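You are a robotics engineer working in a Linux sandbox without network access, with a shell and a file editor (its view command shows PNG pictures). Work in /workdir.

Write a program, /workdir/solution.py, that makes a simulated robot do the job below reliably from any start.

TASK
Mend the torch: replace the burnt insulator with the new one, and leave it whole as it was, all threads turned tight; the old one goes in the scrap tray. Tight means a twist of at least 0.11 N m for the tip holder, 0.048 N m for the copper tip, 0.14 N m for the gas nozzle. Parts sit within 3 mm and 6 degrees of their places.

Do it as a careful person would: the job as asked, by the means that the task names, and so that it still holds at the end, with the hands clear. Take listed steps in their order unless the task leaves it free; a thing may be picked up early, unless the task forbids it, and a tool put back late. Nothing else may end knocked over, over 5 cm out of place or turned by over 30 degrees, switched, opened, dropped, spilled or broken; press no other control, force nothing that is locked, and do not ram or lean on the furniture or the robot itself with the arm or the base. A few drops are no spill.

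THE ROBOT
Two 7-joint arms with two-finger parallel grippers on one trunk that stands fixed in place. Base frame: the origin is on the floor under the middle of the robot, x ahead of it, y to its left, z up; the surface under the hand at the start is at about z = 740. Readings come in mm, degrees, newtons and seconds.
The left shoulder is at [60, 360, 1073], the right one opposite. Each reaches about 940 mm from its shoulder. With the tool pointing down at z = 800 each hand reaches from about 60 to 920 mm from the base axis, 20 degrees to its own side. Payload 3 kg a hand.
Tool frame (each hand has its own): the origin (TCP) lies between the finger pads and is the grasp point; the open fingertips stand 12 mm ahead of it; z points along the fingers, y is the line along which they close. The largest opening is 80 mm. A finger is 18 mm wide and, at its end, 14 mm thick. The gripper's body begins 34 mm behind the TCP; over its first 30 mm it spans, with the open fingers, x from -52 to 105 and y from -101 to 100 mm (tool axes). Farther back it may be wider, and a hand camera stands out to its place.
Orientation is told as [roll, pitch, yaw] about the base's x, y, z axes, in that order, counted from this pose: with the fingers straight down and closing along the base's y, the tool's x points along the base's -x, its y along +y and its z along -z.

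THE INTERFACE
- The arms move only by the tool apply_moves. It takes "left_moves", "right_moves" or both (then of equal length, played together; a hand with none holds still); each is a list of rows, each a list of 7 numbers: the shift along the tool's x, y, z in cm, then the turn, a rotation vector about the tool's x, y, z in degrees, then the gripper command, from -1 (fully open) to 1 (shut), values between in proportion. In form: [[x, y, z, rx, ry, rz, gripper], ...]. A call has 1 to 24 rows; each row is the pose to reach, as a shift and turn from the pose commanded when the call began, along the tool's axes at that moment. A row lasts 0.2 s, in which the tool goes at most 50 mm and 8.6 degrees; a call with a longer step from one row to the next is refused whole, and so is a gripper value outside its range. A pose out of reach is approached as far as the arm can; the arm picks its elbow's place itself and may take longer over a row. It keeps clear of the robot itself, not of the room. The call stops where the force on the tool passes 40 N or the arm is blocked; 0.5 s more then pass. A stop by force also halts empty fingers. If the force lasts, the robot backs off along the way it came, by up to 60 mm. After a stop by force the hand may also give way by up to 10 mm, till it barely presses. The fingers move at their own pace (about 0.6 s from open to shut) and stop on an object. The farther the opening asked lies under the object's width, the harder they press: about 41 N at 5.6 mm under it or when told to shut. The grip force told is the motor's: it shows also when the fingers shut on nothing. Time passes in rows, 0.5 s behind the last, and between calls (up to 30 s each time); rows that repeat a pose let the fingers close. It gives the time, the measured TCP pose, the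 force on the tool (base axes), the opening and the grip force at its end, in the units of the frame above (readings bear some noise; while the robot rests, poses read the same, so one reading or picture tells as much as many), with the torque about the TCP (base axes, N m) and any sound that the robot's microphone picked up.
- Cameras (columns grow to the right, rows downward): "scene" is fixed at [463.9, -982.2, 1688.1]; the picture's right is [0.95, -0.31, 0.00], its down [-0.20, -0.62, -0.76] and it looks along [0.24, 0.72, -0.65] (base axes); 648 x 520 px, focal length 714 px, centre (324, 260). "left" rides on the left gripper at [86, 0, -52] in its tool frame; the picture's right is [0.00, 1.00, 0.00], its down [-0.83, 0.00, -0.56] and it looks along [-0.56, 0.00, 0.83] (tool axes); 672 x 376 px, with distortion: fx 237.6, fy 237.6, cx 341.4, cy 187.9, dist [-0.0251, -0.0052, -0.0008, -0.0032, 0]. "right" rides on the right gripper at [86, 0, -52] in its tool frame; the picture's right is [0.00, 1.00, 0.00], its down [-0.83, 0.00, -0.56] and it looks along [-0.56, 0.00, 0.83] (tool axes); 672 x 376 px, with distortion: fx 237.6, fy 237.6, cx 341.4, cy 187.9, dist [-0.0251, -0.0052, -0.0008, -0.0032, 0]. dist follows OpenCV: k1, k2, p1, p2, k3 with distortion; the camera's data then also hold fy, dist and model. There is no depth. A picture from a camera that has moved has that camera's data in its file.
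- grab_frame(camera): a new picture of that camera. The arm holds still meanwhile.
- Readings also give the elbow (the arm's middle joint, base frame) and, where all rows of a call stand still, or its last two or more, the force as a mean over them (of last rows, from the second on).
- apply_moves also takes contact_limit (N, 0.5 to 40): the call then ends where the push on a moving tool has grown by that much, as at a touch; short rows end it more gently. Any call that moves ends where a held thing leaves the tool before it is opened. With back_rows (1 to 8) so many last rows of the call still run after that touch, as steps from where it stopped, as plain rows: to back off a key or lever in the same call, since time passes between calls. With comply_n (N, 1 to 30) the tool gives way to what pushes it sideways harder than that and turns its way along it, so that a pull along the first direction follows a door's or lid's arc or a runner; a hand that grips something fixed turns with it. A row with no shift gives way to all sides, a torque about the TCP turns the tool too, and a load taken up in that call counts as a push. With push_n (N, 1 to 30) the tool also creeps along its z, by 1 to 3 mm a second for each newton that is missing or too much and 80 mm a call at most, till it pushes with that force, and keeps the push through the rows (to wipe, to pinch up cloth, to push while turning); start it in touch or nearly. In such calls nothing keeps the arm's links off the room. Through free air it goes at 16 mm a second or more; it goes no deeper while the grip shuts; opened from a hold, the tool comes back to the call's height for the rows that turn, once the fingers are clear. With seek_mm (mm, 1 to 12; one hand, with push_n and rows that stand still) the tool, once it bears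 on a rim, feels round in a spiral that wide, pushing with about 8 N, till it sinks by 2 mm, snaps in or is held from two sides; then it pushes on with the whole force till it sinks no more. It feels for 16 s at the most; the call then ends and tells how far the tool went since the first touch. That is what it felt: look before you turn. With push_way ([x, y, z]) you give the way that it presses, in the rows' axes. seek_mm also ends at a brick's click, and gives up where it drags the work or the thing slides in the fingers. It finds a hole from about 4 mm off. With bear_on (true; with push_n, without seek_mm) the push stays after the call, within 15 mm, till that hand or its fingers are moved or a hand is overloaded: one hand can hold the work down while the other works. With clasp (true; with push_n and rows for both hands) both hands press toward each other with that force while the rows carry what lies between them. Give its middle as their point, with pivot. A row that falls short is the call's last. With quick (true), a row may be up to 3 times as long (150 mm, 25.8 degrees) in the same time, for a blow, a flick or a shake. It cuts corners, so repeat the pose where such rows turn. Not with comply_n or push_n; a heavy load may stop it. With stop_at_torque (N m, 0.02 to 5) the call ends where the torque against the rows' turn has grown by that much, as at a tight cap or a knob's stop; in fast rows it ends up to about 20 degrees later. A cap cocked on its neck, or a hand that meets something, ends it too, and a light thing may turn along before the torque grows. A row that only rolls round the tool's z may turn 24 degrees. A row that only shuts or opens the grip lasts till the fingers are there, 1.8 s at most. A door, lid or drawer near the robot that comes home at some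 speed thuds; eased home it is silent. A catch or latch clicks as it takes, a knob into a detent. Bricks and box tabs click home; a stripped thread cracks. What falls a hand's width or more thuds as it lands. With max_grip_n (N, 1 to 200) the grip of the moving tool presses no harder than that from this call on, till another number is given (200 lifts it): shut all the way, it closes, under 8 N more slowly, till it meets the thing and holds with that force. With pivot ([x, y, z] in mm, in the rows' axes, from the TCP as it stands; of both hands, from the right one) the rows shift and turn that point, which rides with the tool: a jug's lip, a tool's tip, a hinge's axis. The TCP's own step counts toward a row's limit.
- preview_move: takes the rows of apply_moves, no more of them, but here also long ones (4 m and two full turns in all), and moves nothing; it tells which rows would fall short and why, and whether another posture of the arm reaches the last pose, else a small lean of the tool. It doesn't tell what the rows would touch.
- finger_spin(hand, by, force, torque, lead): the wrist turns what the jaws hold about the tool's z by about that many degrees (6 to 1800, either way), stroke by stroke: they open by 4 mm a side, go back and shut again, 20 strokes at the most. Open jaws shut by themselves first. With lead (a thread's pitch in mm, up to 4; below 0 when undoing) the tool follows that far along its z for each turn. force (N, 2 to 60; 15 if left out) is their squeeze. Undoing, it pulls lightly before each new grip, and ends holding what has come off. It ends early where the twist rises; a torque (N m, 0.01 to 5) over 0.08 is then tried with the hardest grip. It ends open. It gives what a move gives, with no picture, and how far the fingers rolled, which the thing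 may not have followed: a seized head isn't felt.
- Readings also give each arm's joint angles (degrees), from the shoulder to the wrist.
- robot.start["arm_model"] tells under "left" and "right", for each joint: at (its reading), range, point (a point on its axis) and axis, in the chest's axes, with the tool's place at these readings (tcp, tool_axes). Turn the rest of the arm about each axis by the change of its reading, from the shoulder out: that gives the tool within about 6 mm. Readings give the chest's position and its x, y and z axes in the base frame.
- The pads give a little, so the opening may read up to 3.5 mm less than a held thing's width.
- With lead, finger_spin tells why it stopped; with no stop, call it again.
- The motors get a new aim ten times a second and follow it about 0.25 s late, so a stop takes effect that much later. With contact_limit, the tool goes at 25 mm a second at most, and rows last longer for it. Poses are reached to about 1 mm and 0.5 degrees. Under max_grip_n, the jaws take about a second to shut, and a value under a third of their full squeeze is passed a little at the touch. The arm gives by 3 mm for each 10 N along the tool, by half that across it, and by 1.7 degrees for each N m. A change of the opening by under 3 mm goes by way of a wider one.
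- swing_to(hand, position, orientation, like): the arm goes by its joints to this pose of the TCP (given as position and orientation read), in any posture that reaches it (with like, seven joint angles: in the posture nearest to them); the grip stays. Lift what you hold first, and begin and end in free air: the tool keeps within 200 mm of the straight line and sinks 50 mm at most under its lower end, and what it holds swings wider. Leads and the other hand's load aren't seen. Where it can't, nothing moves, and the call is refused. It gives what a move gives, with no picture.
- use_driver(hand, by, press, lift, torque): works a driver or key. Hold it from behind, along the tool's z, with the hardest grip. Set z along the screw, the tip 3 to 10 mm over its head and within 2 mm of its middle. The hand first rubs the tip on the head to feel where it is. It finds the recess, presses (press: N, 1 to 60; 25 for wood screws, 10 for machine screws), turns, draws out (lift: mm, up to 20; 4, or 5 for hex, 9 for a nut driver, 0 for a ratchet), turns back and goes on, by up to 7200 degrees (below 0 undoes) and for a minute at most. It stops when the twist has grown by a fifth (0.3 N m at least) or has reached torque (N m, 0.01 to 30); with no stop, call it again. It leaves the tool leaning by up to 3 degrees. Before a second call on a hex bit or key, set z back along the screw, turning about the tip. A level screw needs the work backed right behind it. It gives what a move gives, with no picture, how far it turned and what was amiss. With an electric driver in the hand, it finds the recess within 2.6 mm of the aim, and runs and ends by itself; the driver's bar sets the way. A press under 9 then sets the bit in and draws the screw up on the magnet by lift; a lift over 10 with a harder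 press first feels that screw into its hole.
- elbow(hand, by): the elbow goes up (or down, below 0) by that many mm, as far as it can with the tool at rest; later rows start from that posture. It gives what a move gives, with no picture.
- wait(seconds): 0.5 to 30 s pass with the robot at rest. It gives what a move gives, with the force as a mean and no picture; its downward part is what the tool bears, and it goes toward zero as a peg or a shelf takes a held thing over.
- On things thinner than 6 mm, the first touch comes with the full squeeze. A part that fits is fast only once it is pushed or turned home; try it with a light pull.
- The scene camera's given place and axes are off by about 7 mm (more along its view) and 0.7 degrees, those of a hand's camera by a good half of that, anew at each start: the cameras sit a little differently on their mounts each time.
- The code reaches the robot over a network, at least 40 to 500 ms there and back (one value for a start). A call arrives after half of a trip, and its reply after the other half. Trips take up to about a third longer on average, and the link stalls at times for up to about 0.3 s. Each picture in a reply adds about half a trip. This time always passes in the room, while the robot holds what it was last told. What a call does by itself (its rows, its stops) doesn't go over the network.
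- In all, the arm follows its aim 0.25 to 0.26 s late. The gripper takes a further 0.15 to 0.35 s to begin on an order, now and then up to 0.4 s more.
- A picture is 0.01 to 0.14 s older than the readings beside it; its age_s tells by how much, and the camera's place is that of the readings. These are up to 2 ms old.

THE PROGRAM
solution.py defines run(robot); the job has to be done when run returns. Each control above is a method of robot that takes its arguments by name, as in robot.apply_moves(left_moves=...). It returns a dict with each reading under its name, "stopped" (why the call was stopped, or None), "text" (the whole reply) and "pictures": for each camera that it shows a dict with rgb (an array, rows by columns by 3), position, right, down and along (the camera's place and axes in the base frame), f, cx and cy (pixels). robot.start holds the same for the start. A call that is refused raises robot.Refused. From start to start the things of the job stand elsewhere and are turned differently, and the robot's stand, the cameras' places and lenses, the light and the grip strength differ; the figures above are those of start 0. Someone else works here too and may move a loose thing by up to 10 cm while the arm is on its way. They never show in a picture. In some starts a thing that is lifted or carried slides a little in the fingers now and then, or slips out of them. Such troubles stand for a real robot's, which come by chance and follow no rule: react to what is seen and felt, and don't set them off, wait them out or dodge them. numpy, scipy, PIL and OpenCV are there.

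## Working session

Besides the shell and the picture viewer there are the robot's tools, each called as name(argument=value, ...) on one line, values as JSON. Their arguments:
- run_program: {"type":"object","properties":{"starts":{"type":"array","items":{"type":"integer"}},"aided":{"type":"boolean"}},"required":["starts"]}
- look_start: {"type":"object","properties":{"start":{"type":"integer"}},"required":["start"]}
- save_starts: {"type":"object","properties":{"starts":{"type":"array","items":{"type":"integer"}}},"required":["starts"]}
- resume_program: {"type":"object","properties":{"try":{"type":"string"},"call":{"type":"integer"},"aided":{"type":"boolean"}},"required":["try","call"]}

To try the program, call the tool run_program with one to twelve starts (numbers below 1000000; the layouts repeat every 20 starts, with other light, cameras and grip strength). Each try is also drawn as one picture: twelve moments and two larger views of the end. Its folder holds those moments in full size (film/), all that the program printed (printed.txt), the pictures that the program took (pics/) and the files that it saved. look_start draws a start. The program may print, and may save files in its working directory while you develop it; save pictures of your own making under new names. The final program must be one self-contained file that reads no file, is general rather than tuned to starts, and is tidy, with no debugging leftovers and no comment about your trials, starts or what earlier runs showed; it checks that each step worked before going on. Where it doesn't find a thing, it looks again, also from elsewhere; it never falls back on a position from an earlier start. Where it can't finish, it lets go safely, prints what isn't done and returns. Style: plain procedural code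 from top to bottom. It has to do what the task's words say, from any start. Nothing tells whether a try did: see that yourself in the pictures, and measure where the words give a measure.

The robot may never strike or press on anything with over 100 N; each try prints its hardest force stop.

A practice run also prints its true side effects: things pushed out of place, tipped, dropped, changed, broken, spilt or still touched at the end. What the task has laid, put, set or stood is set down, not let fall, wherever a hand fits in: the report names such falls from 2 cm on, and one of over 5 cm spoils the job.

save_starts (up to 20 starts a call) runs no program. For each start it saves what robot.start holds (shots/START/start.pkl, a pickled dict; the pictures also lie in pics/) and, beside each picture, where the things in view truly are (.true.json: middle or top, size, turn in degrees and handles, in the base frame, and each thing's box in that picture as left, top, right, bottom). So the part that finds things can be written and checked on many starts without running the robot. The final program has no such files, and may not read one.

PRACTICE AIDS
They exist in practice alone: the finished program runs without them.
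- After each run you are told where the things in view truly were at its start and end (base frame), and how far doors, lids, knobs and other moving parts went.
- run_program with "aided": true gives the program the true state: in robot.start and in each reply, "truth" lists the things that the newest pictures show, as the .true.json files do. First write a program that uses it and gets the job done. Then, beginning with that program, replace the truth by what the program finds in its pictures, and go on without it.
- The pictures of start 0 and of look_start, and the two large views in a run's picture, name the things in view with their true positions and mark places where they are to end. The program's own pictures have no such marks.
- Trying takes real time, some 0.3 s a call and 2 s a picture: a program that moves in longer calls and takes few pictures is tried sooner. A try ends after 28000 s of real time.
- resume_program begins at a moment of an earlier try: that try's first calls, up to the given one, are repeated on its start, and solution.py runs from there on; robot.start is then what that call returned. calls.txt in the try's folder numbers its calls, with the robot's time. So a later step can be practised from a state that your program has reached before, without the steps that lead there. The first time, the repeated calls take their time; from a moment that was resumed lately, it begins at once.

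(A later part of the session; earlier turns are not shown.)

```bash
cd /workdir && cat runs/025_start12/printed.txt; grep -v "^ *[0-9]* PIC" runs/025_start12/log.txt | cut -c1-150 | sed -n 28,330p | awk 'NR<75 || /#/'
```

```text
The torch is mended.
 28 81 l feel_axis [609.9, 49.3, 861.0] [0.0, 0.1, -74.8] F[-0.3, -0.1, -1.0] T0.01 op39.9/0  
 29 83 l set_gap<grip<feel_axis [610.0, 49.7, 860.8] [0.0, 0.1, -74.3] F[1.2, -1.0, -0.1] T0.01 op28.0/39  
 30 84 l set_gap<feel_axis [610.0, 49.7, 860.8] [0.0, 0.1, -74.3] F[-0.5, 0.1, 0.5] T0.00 op40.1/0  
   # axis [609.9  50.  740. ]
 31 86 l set_gap<leave_torch<feel_axis [610.0, 49.7, 860.8] [0.0, 0.1, -74.3] F[0.5, 0.6, -0.1] T0.01 op41.9/0  
 32 88 l leave_torch<feel_axis [609.7, 51.2, 929.2] [0.0, 0.1, -74.3] F[-1.0, -1.5, 0.5] T0.03 op41.9/0  
 33 90 l travel<reach_onto_torch<unscrew [610.2, 50.4, 923.3] [-0.1, 0.3, -119.5] F[0.1, 0.1, 0.0] T-0.04 op44.3/0  
 34 93 l reach_onto_torch<unscrew<take_off [610.6, 50.1, 861.2] [-0.1, 0.3, -119.3] F[-0.2, 0.3, -0.3] T0.00 op44.3/0  
 35 95 l regrip<unscrew<take_off [610.1, 50.4, 861.1] [-0.1, 0.3, -119.3] F[-1.6, 0.5, -0.3] T-0.02 op28.7/39  
 36 98 l turn<unscrew<take_off [609.9, 49.9, 862.1] [0.0, 0.1, 60.6] F[-0.4, 0.4, -1.4] T-0.04 op28.7/39  
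 37 102 l regrip<unscrew<take_off [610.3, 50.2, 861.7] [0.0, 0.3, -119.6] F[0.4, 0.2, 0.3] T-0.04 op28.7/40  
 38 104 l turn<unscrew<take_off [609.9, 49.8, 862.8] [0.0, 0.0, 61.0] F[-2.7, -0.8, -0.3] T0.06 op28.7/39  
 39 108 l regrip<unscrew<take_off [610.4, 50.5, 863.3] [-0.1, -0.2, -119.4] F[1.0, -0.7, -1.2] T-0.01 op28.7/39  
 40 111 l turn<unscrew<take_off [610.0, 49.6, 864.3] [-0.1, -0.2, 60.9] F[-2.9, -0.8, 2.3] T0.02 op28.7/39  
 41 116 l regrip<unscrew<take_off [609.9, 49.9, 862.9] [0.1, -0.1, -119.5] F[-1.9, 1.0, 0.5] T-0.01 op28.7/40  
 42 118 l turn<unscrew<take_off [610.1, 50.1, 864.1] [0.1, -0.2, 60.6] F[0.3, 2.3, 0.2] T0.04 op28.7/39  
 43 122 l regrip<unscrew<take_off [609.9, 49.3, 865.3] [0.0, 0.0, -119.5] F[-2.5, -0.5, 0.2] T-0.02 op28.7/39  
 44 125 l turn<unscrew<take_off [610.2, 50.7, 866.5] [0.0, -0.1, 60.6] F[1.7, 2.0, -0.3] T0.02 op28.7/39  
 45 129 l regrip<unscrew<take_off [609.8, 49.7, 865.4] [0.0, -0.1, -119.4] F[-0.6, 0.8, 0.7] T-0.04 op28.7/39  
 46 132 l turn<unscrew<take_off [609.7, 50.6, 866.5] [-0.2, -0.1, 60.7] F[-0.2, 0.4, 0.0] T0.01 op28.7/39  
 47 133 l comes_off<unscrew<take_off [609.7, 50.2, 871.3] [0.0, -0.1, 60.6] F[0.0, -0.6, -1.1] T0.01 op28.7/39  
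   # nozzle off at 0.0
 48 138 l take_off<strip [609.6, 49.5, 990.1] [0.0, -0.1, 60.6] F[-0.2, -1.1, -1.6] T0.01 op28.7/39  
 50 140 l travel<hover<park [610.0, 50.3, 1004.2] [0.0, -0.1, 60.6] F[-0.6, 0.0, -1.7] T0.01 op28.7/39  
 51 143 l travel<hover<park [689.5, 192.2, 1004.1] [0.1, 0.1, -19.8] F[0.1, 0.7, -1.5] T0.02 op28.7/38  
 52 145 l travel<hover<park [690.4, 191.9, 868.6] [0.1, 0.1, -20.2] F[0.6, -0.3, -0.9] T-0.03 op28.7/39  
 54 150 l set_down<park<strip [690.1, 189.8, 802.8] [0.1, 0.1, -20.3] F[-0.1, 0.5, -1.8] T-0.02 op28.7/39  
 55 152 l lower_until_touch<set_down<park [689.9, 190.1, 795.4] [0.1, 0.1, -20.2] F[1.0, 0.2, -0.7] T-0.05 op28.7/39 row 10 : F changed by as much as 
   # touch 0.4
 56 154 l set_gap<let_go<set_down [689.9, 190.1, 795.4] [0.1, 0.1, -20.2] F[0.3, 0.0, 0.7] T0.01 op39.9/0  
 57 155 l let_go<set_down<park [689.8, 190.6, 862.4] [0.1, 0.1, -20.2] F[0.0, 0.4, -0.5] T0.00 op39.9/0  
   # find nozzle [688.  190.  781.2] 0.96
 59 157 l travel<reach_onto_torch<take_off [690.3, 191.1, 922.4] [0.1, 0.1, -20.3] F[-0.3, 0.0, -0.4] T-0.01 op39.9/0  
 60 159 l travel<reach_onto_torch<take_off [610.0, 51.2, 922.8] [0.3, -0.1, -29.5] F[0.3, 0.4, 0.5] T-0.01 op35.7/0  
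 61 160 l travel<reach_onto_torch<take_off [610.0, 50.9, 919.6] [0.2, 0.0, -29.5] F[0.4, -0.5, 0.3] T0.00 op35.7/0  
 62 163 l reach_onto_torch<take_off<strip [610.6, 50.6, 856.5] [0.2, 0.0, -29.5] F[0.1, -0.7, 0.3] T0.01 op35.7/0  
 63 165 l set_gap<grip<take_off [609.4, 49.8, 856.7] [0.2, -0.1, -29.5] F[0.4, -0.5, -0.1] T0.03 op19.8/27  
 64 168 l take_off<strip [609.6, 49.8, 921.1] [0.2, 0.0, -29.5] F[-0.2, -0.3, 0.3] T-0.02 op19.8/27  
 66 170 l travel<hover<park [608.7, 49.5, 936.3] [0.3, 0.0, -29.5] F[0.2, 0.0, -0.7] T0.03 op19.8/27  
 67 173 l travel<hover<park [428.6, -38.1, 937.3] [0.0, -0.1, -52.1] F[0.5, 0.8, 0.1] T0.00 op19.8/27  
 68 175 l travel<hover<park [430.1, -38.8, 800.6] [-0.1, -0.1, -52.1] F[-0.2, -0.7, 0.3] T0.06 op19.8/27  
 70 178 l set_down<park<strip [429.9, -40.4, 762.2] [0.0, -0.1, -52.1] F[-0.2, -0.4, 0.2] T-0.02 op19.8/26  
 71 180 l lower_until_touch<set_down<park [429.4, -40.0, 754.7] [0.0, -0.1, -52.1] F[0.4, -1.2, -0.8] T0.02 op19.8/27 row 9 : F changed by as much as 
   # touch -0.3
 72 182 l set_gap<let_go<set_down [429.5, -40.1, 754.7] [0.0, -0.1, -52.1] F[-0.4, -0.3, 0.4] T0.01 op31.6/0  
 73 183 l let_go<set_down<park [429.7, -39.3, 793.3] [0.0, -0.1, -52.1] F[-0.7, -0.3, -0.8] T0.01 op31.6/0  
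   # find diffuser [430.  -40.  747.3] 0.95
 75 185 l travel<reach_onto_torch<unscrew [430.7, -40.2, 913.9] [0.0, -0.2, -52.1] F[0.3, 0.6, -0.2] T-0.01 op31.6/0  
 76 188 l travel<reach_onto_torch<unscrew [610.2, 50.2, 919.8] [0.0, -0.1, -119.6] F[0.1, 1.4, -0.6] T0.00 op28.8/0  
 77 191 l reach_onto_torch<unscrew<take_off [609.7, 50.0, 857.2] [0.0, -0.1, -119.4] F[-0.5, -1.0, 0.2] T0.01 op28.8/0  
 78 194 l regrip<unscrew<take_off [609.8, 50.0, 857.5] [0.0, -0.1, -119.4] F[0.4, 0.5, 0.2] T0.01 op12.2/39  
 79 196 l turn<unscrew<take_off [610.0, 50.2, 858.3] [0.0, -0.1, 60.8] F[-1.2, 0.5, 1.9] T-0.01 op12.2/39  
 80 201 l regrip<unscrew<take_off [609.9, 50.0, 857.8] [-0.1, -0.1, -119.5] F[1.1, 0.1, 0.5] T0.00 op12.1/39  
 81 203 l turn<unscrew<take_off [610.0, 50.1, 858.6] [0.0, -0.2, 60.6] F[0.3, -1.0, -0.7] T0.01 op12.1/39  
 82 207 l regrip<unscrew<take_off [610.0, 50.2, 858.7] [-0.1, 0.2, -119.6] F[1.8, -1.6, 0.7] T-0.01 op12.1/39  
 83 210 l turn<unscrew<take_off [609.9, 49.8, 859.4] [-0.1, 0.2, 60.6] F[0.2, -1.1, 0.1] T-0.01 op12.1/39  
 84 214 l regrip<unscrew<take_off [610.1, 50.2, 859.8] [-0.1, 0.2, -119.5] F[-1.4, 1.2, 0.6] T-0.02 op12.1/39  
 85 216 l turn<unscrew<take_off [609.8, 49.8, 860.6] [0.0, 0.2, 60.8] F[-0.3, 1.4, 1.8] T0.01 op12.1/39  
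 86 221 l regrip<unscrew<take_off [609.9, 49.8, 859.4] [-0.2, 0.1, -119.4] F[-0.1, -0.7, 1.4] T-0.05 op12.1/39  
 87 223 l turn<unscrew<take_off [610.0, 50.3, 860.2] [-0.1, 0.1, 60.6] F[0.2, 1.1, -0.1] T0.01 op12.1/38  
 88 227 l regrip<unscrew<take_off [609.8, 49.6, 860.8] [-0.1, 0.3, -119.3] F[1.1, -0.6, -0.2] T-0.03 op12.1/39  
 89 230 l turn<unscrew<take_off [610.4, 50.5, 861.8] [0.0, 0.1, 60.5] F[-0.8, -0.3, 1.7] T0.00 op12.1/39  
 90 234 l regrip<unscrew<take_off [610.2, 50.2, 860.7] [-0.1, 0.2, -119.5] F[-1.8, 1.0, 0.0] T-0.04 op12.1/39  
 91 237 l turn<unscrew<take_off [609.9, 49.7, 861.5] [0.0, 0.1, 60.5] F[0.6, -1.5, 0.3] T0.04 op12.1/39  
 92 241 l regrip<unscrew<take_off [609.8, 49.6, 862.0] [0.1, 0.2, -119.4] F[-0.1, 0.2, 1.1] T-0.02 op12.1/39  
 93 243 l turn<unscrew<take_off [610.3, 50.5, 862.9] [0.0, 0.0, 60.6] F[0.1, 0.3, -0.2] T0.00 op12.1/39  
 94 244 l comes_off<unscrew<take_off [610.4, 50.5, 862.9] [0.1, 0.0, 60.6] F[-0.1, 1.1, -13.4] T0.00 op12.1/39  
 95 245 l comes_off<unscrew<take_off [610.4, 50.5, 862.9] [0.0, 0.0, 60.6] F[-3.1, 2.1, -0.4] T-0.01 op12.1/39  
 96 250 l regrip<unscrew<take_off [610.0, 50.0, 862.6] [0.2, 0.2, -119.6] F[1.8, -2.2, 1.2] T0.01 op12.1/39  
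 97 252 l turn<unscrew<take_off [610.1, 50.1, 862.7] [-0.2, 0.0, 60.7] F[0.6, 0.1, 0.2] T-0.02 op12.1/39  
 98 254 l comes_off<unscrew<take_off [610.3, 49.4, 867.3] [-0.2, 0.0, 60.5] F[-0.4, -1.1, -0.3] T-0.01 op12.1/39  
   # holder off at -0.5
 99 256 l take_off<strip [610.3, 49.0, 914.4] [-0.2, 0.0, 60.5] F[0.2, -0.4, -0.6] T-0.03 op12.1/39  
101 258 l travel<hover<park [609.5, 50.0, 932.4] [0.0, -0.1, 60.6] F[-0.9, 0.1, -0.5] T0.00 op12.1/40  
   # touch -0.5
   # find holder [600.  320.  767.6] 0.98
   # tray score 0.9954169
   # tray (array([450., 168., 740.]), 99.0)
   # touch -0.4
   # tray score 0.9598832
   # tray (array([450., 168., 740.]), 98.0)
   # find burnt insulator [457.  166.  745.8] 0.88
   #   lying? [453.  168.  750.1] 130 0.93
   # find new insulator [576.6 102.9 745.8] 0.96
   # new insulator high by -0.3
   # find holder [599.9 319.8 767.6] 0.97
   # holder high by 0.4
   # holder turned 1450.5893490614746
   # find diffuser [429.2 -39.8 747.3] 0.94
   # diffuser high by -0.2
   # find nozzle [687.4 190.1 781.2] 0.97
   # nozzle high by 0.0
   # nozzle turned 1065.8893490614748
   # The torch is mended.
```

View /workdir/runs/025_start12/film.png

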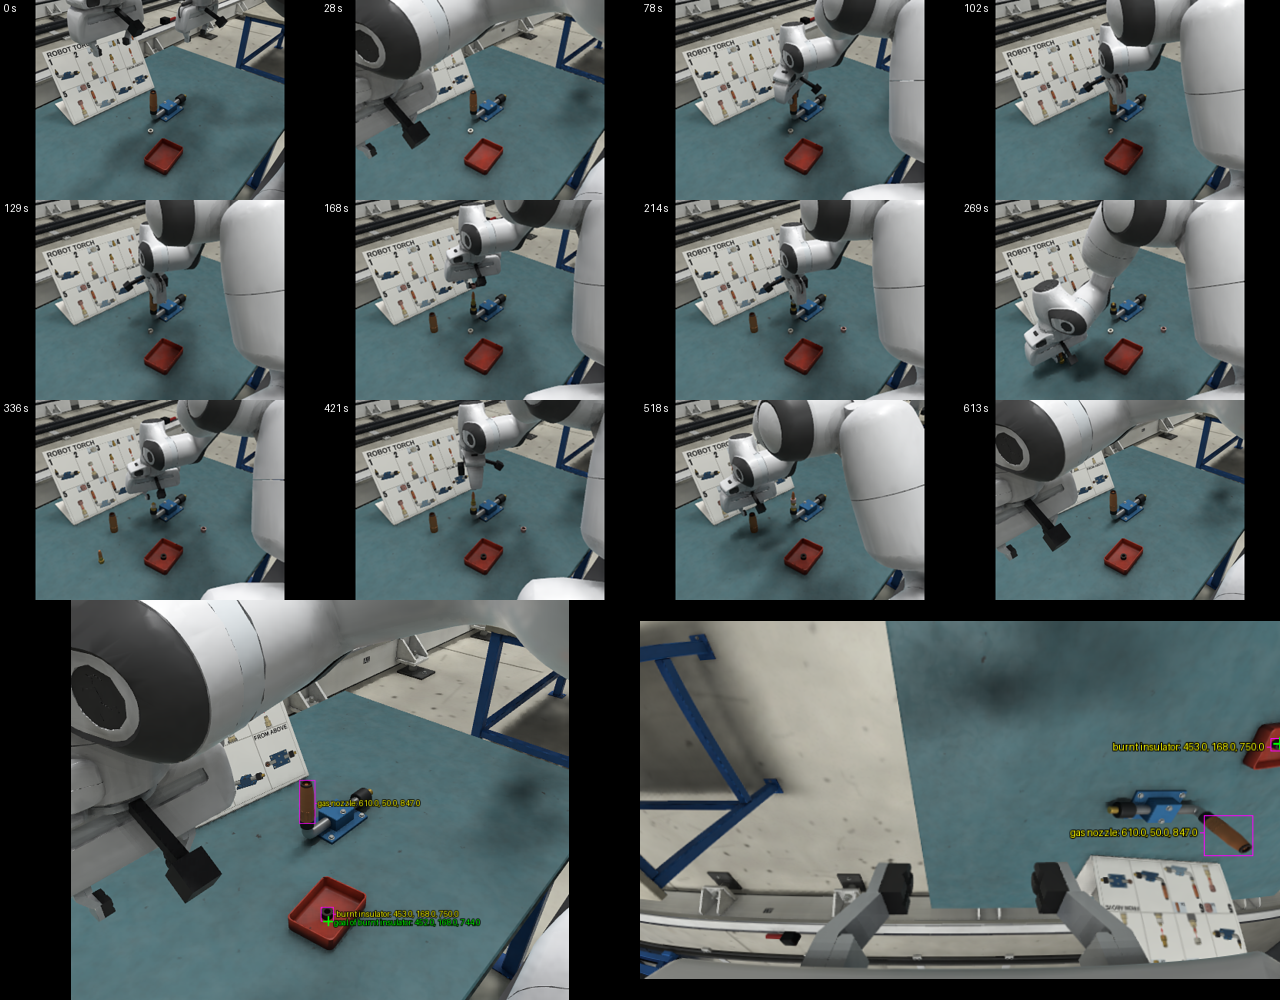

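run_program(starts=[27,28,29,30,31,32,33,34,35,36,37,38], aided=true)

```text
start 27: the program ran to its end; ended at 727 s after 306 calls; force stops 0; side effects: none; picture: runs/026_start27/film.png
truly, at the start (base frame, mm): new insulator middle [794.0, 43.0, 746.0], turned -142.0 degrees; copper tip middle [710.0, 50.0, 870.0], turned -90.0 degrees; gas nozzle middle [710.0, 50.0, 847.0], turned -90.0 degrees; scrap top [662.0, 165.0, 744.0], turned -118.0 degrees; scrap tray middle [662.0, 165.0, 755.0], turned -118.0 degrees
truly, at the end (base frame, mm): copper tip middle [710.0, 50.0, 870.0], turned 44.0 degrees; gas nozzle middle [710.0, 50.0, 847.0], turned 73.0 degrees; burnt insulator middle [663.0, 163.0, 750.0], turned -88.0 degrees; scrap top [662.0, 165.0, 744.0], turned -118.0 degrees
The torch is mended.

start 28: the program ran to its end; ended at 642 s after 305 calls; force stops 0; side effects: none; picture: runs/026_start28/film.png
truly, at the start (base frame, mm): new insulator middle [669.0, -237.0, 746.0], turned 54.0 degrees; gas nozzle middle [760.0, -100.0, 847.0], turned -90.0 degrees; scrap top [681.0, 12.0, 744.0], turned -153.0 degrees; scrap tray middle [681.0, 12.0, 755.0], turned -153.0 degrees
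truly, at the end (base frame, mm): new insulator middle [760.0, -101.0, 824.0], turned 62.0 degrees; copper tip middle [760.0, -100.0, 870.0], turned 73.0 degrees; gas nozzle middle [760.0, -100.0, 847.0], turned -85.0 degrees; burnt insulator middle [684.0, 8.0, 750.0], turned -150.0 degrees; scrap top [681.0, 12.0, 744.0], turned -153.0 degrees
SLID diffuser [-0.   0.   2.4] 0 pic 68
SLID diffuser [0.9 1.1 2. ] 0 pic 239
SLID diffuser [0.2 0.5 2.2] 0 pic 243
The torch is mended.

start 29: the program ran to its end; ended at 639 s after 344 calls; force stops 0; side effects: none; picture: runs/026_start29/film.png
truly, at the start (base frame, mm): new insulator middle [829.0, -189.0, 746.0], turned 105.0 degrees; gas nozzle middle [760.0, 0.0, 847.0], turned -90.0 degrees; scrap top [669.0, 62.0, 744.0], turned 65.0 degrees; scrap tray middle [669.0, 62.0, 755.0], turned 65.0 degrees
truly, at the end (base frame, mm): new insulator middle [759.0, 0.0, 824.0], turned -32.0 degrees; copper tip middle [760.0, 0.0, 870.0], turned 58.0 degrees; gas nozzle middle [760.0, 0.0, 847.0], turned -80.0 degrees; burnt insulator middle [671.0, 61.0, 750.0], turned -123.0 degrees; scrap top [669.0, 62.0, 744.0], turned 65.0 degrees
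SLID holder [ 2.8  0.3 -0.1] 0 pic 147
SLID holder [ 2.6  0.  -0.3] 0 pic 151
SLID holder [2.5 0.9 0. ] 0 pic 154
Trouble: the thread of the holder has not taken
SLID holder [ 1.8 -0.1  0.8] 5 pic 160
SLID holder [ 2.6 -0.1 -0.2] 0 pic 172
The torch is mended.

start 30: the program ran to its end; ended at 572 s after 297 calls; force stops 0; side effects: none; picture: runs/026_start30/film.png
truly, at the start (base frame, mm): new insulator middle [554.0, -133.0, 746.0], turned 167.0 degrees; gas nozzle middle [660.0, -50.0, 847.0], turned -90.0 degrees; scrap top [700.0, 24.0, 744.0], turned -6.0 degrees; scrap tray middle [700.0, 24.0, 755.0], turned -6.0 degrees; leaflet middle [934.0, -1.0, 873.0], turned -87.0 degrees
truly, at the end (base frame, mm): new insulator middle [659.0, -50.0, 824.0], turned 179.0 degrees; copper tip middle [660.0, -50.0, 870.0], turned 63.0 degrees; gas nozzle middle [660.0, -50.0, 847.0], turned -77.0 degrees
The torch is mended.

start 31: the program ran to its end; ended at 637 s after 344 calls; force stops 0; side effects: none; picture: runs/026_start31/film.png
truly, at the start (base frame, mm): new insulator middle [669.0, -184.0, 746.0], turned 126.0 degrees; copper tip middle [760.0, -50.0, 870.0], turned -90.0 degrees; gas nozzle middle [760.0, -50.0, 847.0], turned -90.0 degrees; scrap top [733.0, 47.0, 744.0], turned 87.0 degrees; leaflet middle [952.0, -177.0, 873.0], turned -90.0 degrees
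truly, at the end (base frame, mm): new insulator middle [760.0, -50.0, 824.0], turned 132.0 degrees; copper tip middle [760.0, -50.0, 870.0], turned 56.0 degrees; gas nozzle middle [760.0, -50.0, 847.0], turned -62.0 degrees; burnt insulator middle [735.0, 47.0, 750.0], turned -138.0 degrees; scrap top [733.0, 47.0, 744.0], turned 87.0 degrees
Trouble: the nozzle slipped from the fingers
SLID diffuser [1.1 0.4 2.7] 1 pic 76
SLID diffuser [1.2 0.7 2.7] 1 pic 80
The torch is mended.

start 32: the program ran to its end; ended at 698 s after 364 calls; force stops 3, the hardest at 49 N; side effects: none; picture: runs/026_start32/film.png
truly, at the start (base frame, mm): new insulator middle [576.0, 103.0, 746.0], turned -116.0 degrees; copper tip middle [610.0, 50.0, 870.0], turned -90.0 degrees; gas nozzle middle [610.0, 50.0, 847.0], turned -90.0 degrees; scrap top [452.0, 167.0, 744.0], turned 99.0 degrees; scrap tray middle [452.0, 167.0, 755.0], turned 99.0 degrees
truly, at the end (base frame, mm): new insulator middle [610.0, 50.0, 824.0], turned 81.0 degrees; gas diffuser middle [610.0, 50.0, 849.0], turned -94.0 degrees; tip holder middle [610.0, 50.0, 844.0], turned -115.0 degrees; gas nozzle middle [611.0, 45.0, 899.0], turned 89.0 degrees; burnt insulator middle [451.0, 169.0, 750.0], turned -77.0 degrees; scrap top [452.0, 167.0, 744.0], turned 99.0 degrees
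SLID holder [ 0.8  0.3 31. ] 1 pic 97
SLID holder [ 1.7 -0.2 31.1] 0 pic 101
Trouble: the nozzle slipped from the fingers
MOVED nozzle [-2.8  2.9  0. ]
MOVED nozzle [ 5.7 -2.3  0. ]
SLID nozzle [0.9 1.2 0.5] 172 pic 324
MOVED nozzle [-3.4  2.5  0. ]
SLID nozzle [ 3.7  0.4 -0.7] 180 pic 338
SLID nozzle [ 4.5  0.5 -0.6] 180 pic 342
SLID nozzle [ 3.5  0.5 -1.9] 177 pic 346
REGRIP FAILED
REGRIP FAILED
REGRIP FAILED
Trouble: the nozzle could not be gripped
Trouble: the fingers met something on the way to the nozzle
Trouble: the fingers met something on the way to the nozzle
Trouble: the fingers met something on the way to the nozzle
Not done: screw the gas nozzle on; tighten the gas nozzle

start 33: the program ran to its end; ended at 676 s after 324 calls; force stops 0; side effects: none; picture: runs/026_start33/film.png
truly, at the start (base frame, mm): new insulator middle [737.0, -1.0, 746.0], turned -120.0 degrees; gas nozzle middle [710.0, -100.0, 847.0], turned -90.0 degrees; scrap top [553.0, -159.0, 744.0], turned -72.0 degrees; scrap tray middle [553.0, -159.0, 755.0], turned -72.0 degrees
truly, at the end (base frame, mm): new insulator middle [710.0, -101.0, 824.0], turned -127.0 degrees; copper tip middle [710.0, -100.0, 870.0], turned 72.0 degrees; gas nozzle middle [710.0, -100.0, 847.0], turned -83.0 degrees; burnt insulator middle [554.0, -161.0, 750.0], turned -69.0 degrees; scrap top [553.0, -159.0, 744.0], turned -72.0 degrees
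MOVED diffuser [ -9.8 -55.5   0. ]
MOVED diffuser [ -6.4 -36.3   0. ]
The torch is mended.

start 34: the program ran to its end; ended at 597 s after 320 calls; force stops 0; side effects: none; picture: runs/026_start34/film.png
truly, at the start (base frame, mm): new insulator middle [523.0, 176.0, 746.0], turned -168.0 degrees; gas nozzle middle [660.0, 50.0, 847.0], turned -90.0 degrees; scrap top [630.0, 232.0, 744.0], turned -86.0 degrees; scrap tray middle [630.0, 232.0, 755.0], turned -86.0 degrees
truly, at the end (base frame, mm): copper tip middle [660.0, 50.0, 870.0], turned -102.0 degrees; gas nozzle middle [660.0, 50.0, 847.0], turned -95.0 degrees; burnt insulator middle [630.0, 230.0, 750.0], turned -81.0 degrees; scrap top [630.0, 232.0, 744.0], turned -86.0 degrees
The torch is mended.

start 35: the program ran to its end; ended at 624 s after 309 calls; force stops 0; side effects: none; picture: runs/026_start35/film.png
truly, at the start (base frame, mm): new insulator middle [648.0, -36.0, 746.0], turned 90.0 degrees; copper tip middle [760.0, -100.0, 870.0], turned -90.0 degrees; gas nozzle middle [760.0, -100.0, 847.0], turned -90.0 degrees; scrap top [842.0, -73.0, 744.0], turned -123.0 degrees
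truly, at the end (base frame, mm): new insulator middle [760.0, -101.0, 824.0], turned 80.0 degrees; copper tip middle [760.0, -100.0, 870.0], turned 74.0 degrees; gas nozzle middle [760.0, -100.0, 847.0], turned -82.0 degrees; burnt insulator middle [841.0, -72.0, 750.0], turned -115.0 degrees; scrap top [842.0, -73.0, 744.0], turned -123.0 degrees
The torch is mended.

start 36: the program ran to its end; ended at 568 s after 292 calls; force stops 0; side effects: none; picture: runs/026_start36/film.png
truly, at the start (base frame, mm): new insulator middle [597.0, -99.0, 746.0], turned -41.0 degrees; gas nozzle middle [710.0, -100.0, 847.0], turned -90.0 degrees; scrap top [775.0, -5.0, 744.0], turned -122.0 degrees; scrap tray middle [775.0, -5.0, 755.0], turned -122.0 degrees
truly, at the end (base frame, mm): new insulator middle [710.0, -100.0, 824.0], turned -27.0 degrees; copper tip middle [710.0, -100.0, 870.0], turned 80.0 degrees; gas nozzle middle [710.0, -100.0, 847.0], turned -99.0 degrees; burnt insulator middle [776.0, -7.0, 750.0], turned -110.0 degrees; scrap top [775.0, -5.0, 744.0], turned -122.0 degrees
The torch is mended.

start 37: the program ran to its end; ended at 578 s after 323 calls; force stops 0; side effects: none; picture: runs/026_start37/film.png
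truly, at the start (base frame, mm): new insulator middle [501.0, -104.0, 746.0], turned -55.0 degrees; gas nozzle middle [660.0, -100.0, 847.0], turned -90.0 degrees; scrap top [588.0, -1.0, 744.0], turned -115.0 degrees; leaflet middle [898.0, -258.0, 873.0], turned -104.0 degrees; scrap tray middle [588.0, -1.0, 755.0], turned -115.0 degrees
truly, at the end (base frame, mm): new insulator middle [660.0, -100.0, 824.0], turned -61.0 degrees; copper tip middle [660.0, -100.0, 870.0], turned 56.0 degrees; gas nozzle middle [660.0, -100.0, 847.0], turned -82.0 degrees; burnt insulator middle [589.0, -4.0, 750.0], turned -133.0 degrees; scrap top [588.0, -1.0, 744.0], turned -115.0 degrees
SLID nozzle [ 0.3 -0.1  3.7] 0 pic 281
SLID nozzle [ 0.1 -0.4  3.8] 0 pic 286
The torch is mended.

start 38: the program ran to its end; ended at 784 s after 366 calls; force stops 0; side effects: none; picture: runs/026_start38/film.png
truly, at the start (base frame, mm): new insulator middle [642.0, 90.0, 746.0], turned 48.0 degrees; gas nozzle middle [660.0, 50.0, 847.0], turned -90.0 degrees; scrap top [468.0, -44.0, 744.0], turned -56.0 degrees; scrap tray middle [468.0, -44.0, 755.0], turned -56.0 degrees
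truly, at the end (base frame, mm): copper tip middle [660.0, 50.0, 870.0], turned -108.0 degrees; gas nozzle middle [660.0, 50.0, 847.0], turned -96.0 degrees; burnt insulator middle [471.0, -42.0, 750.0], turned -53.0 degrees; scrap top [468.0, -44.0, 744.0], turned -56.0 degrees
The torch is mended.
```

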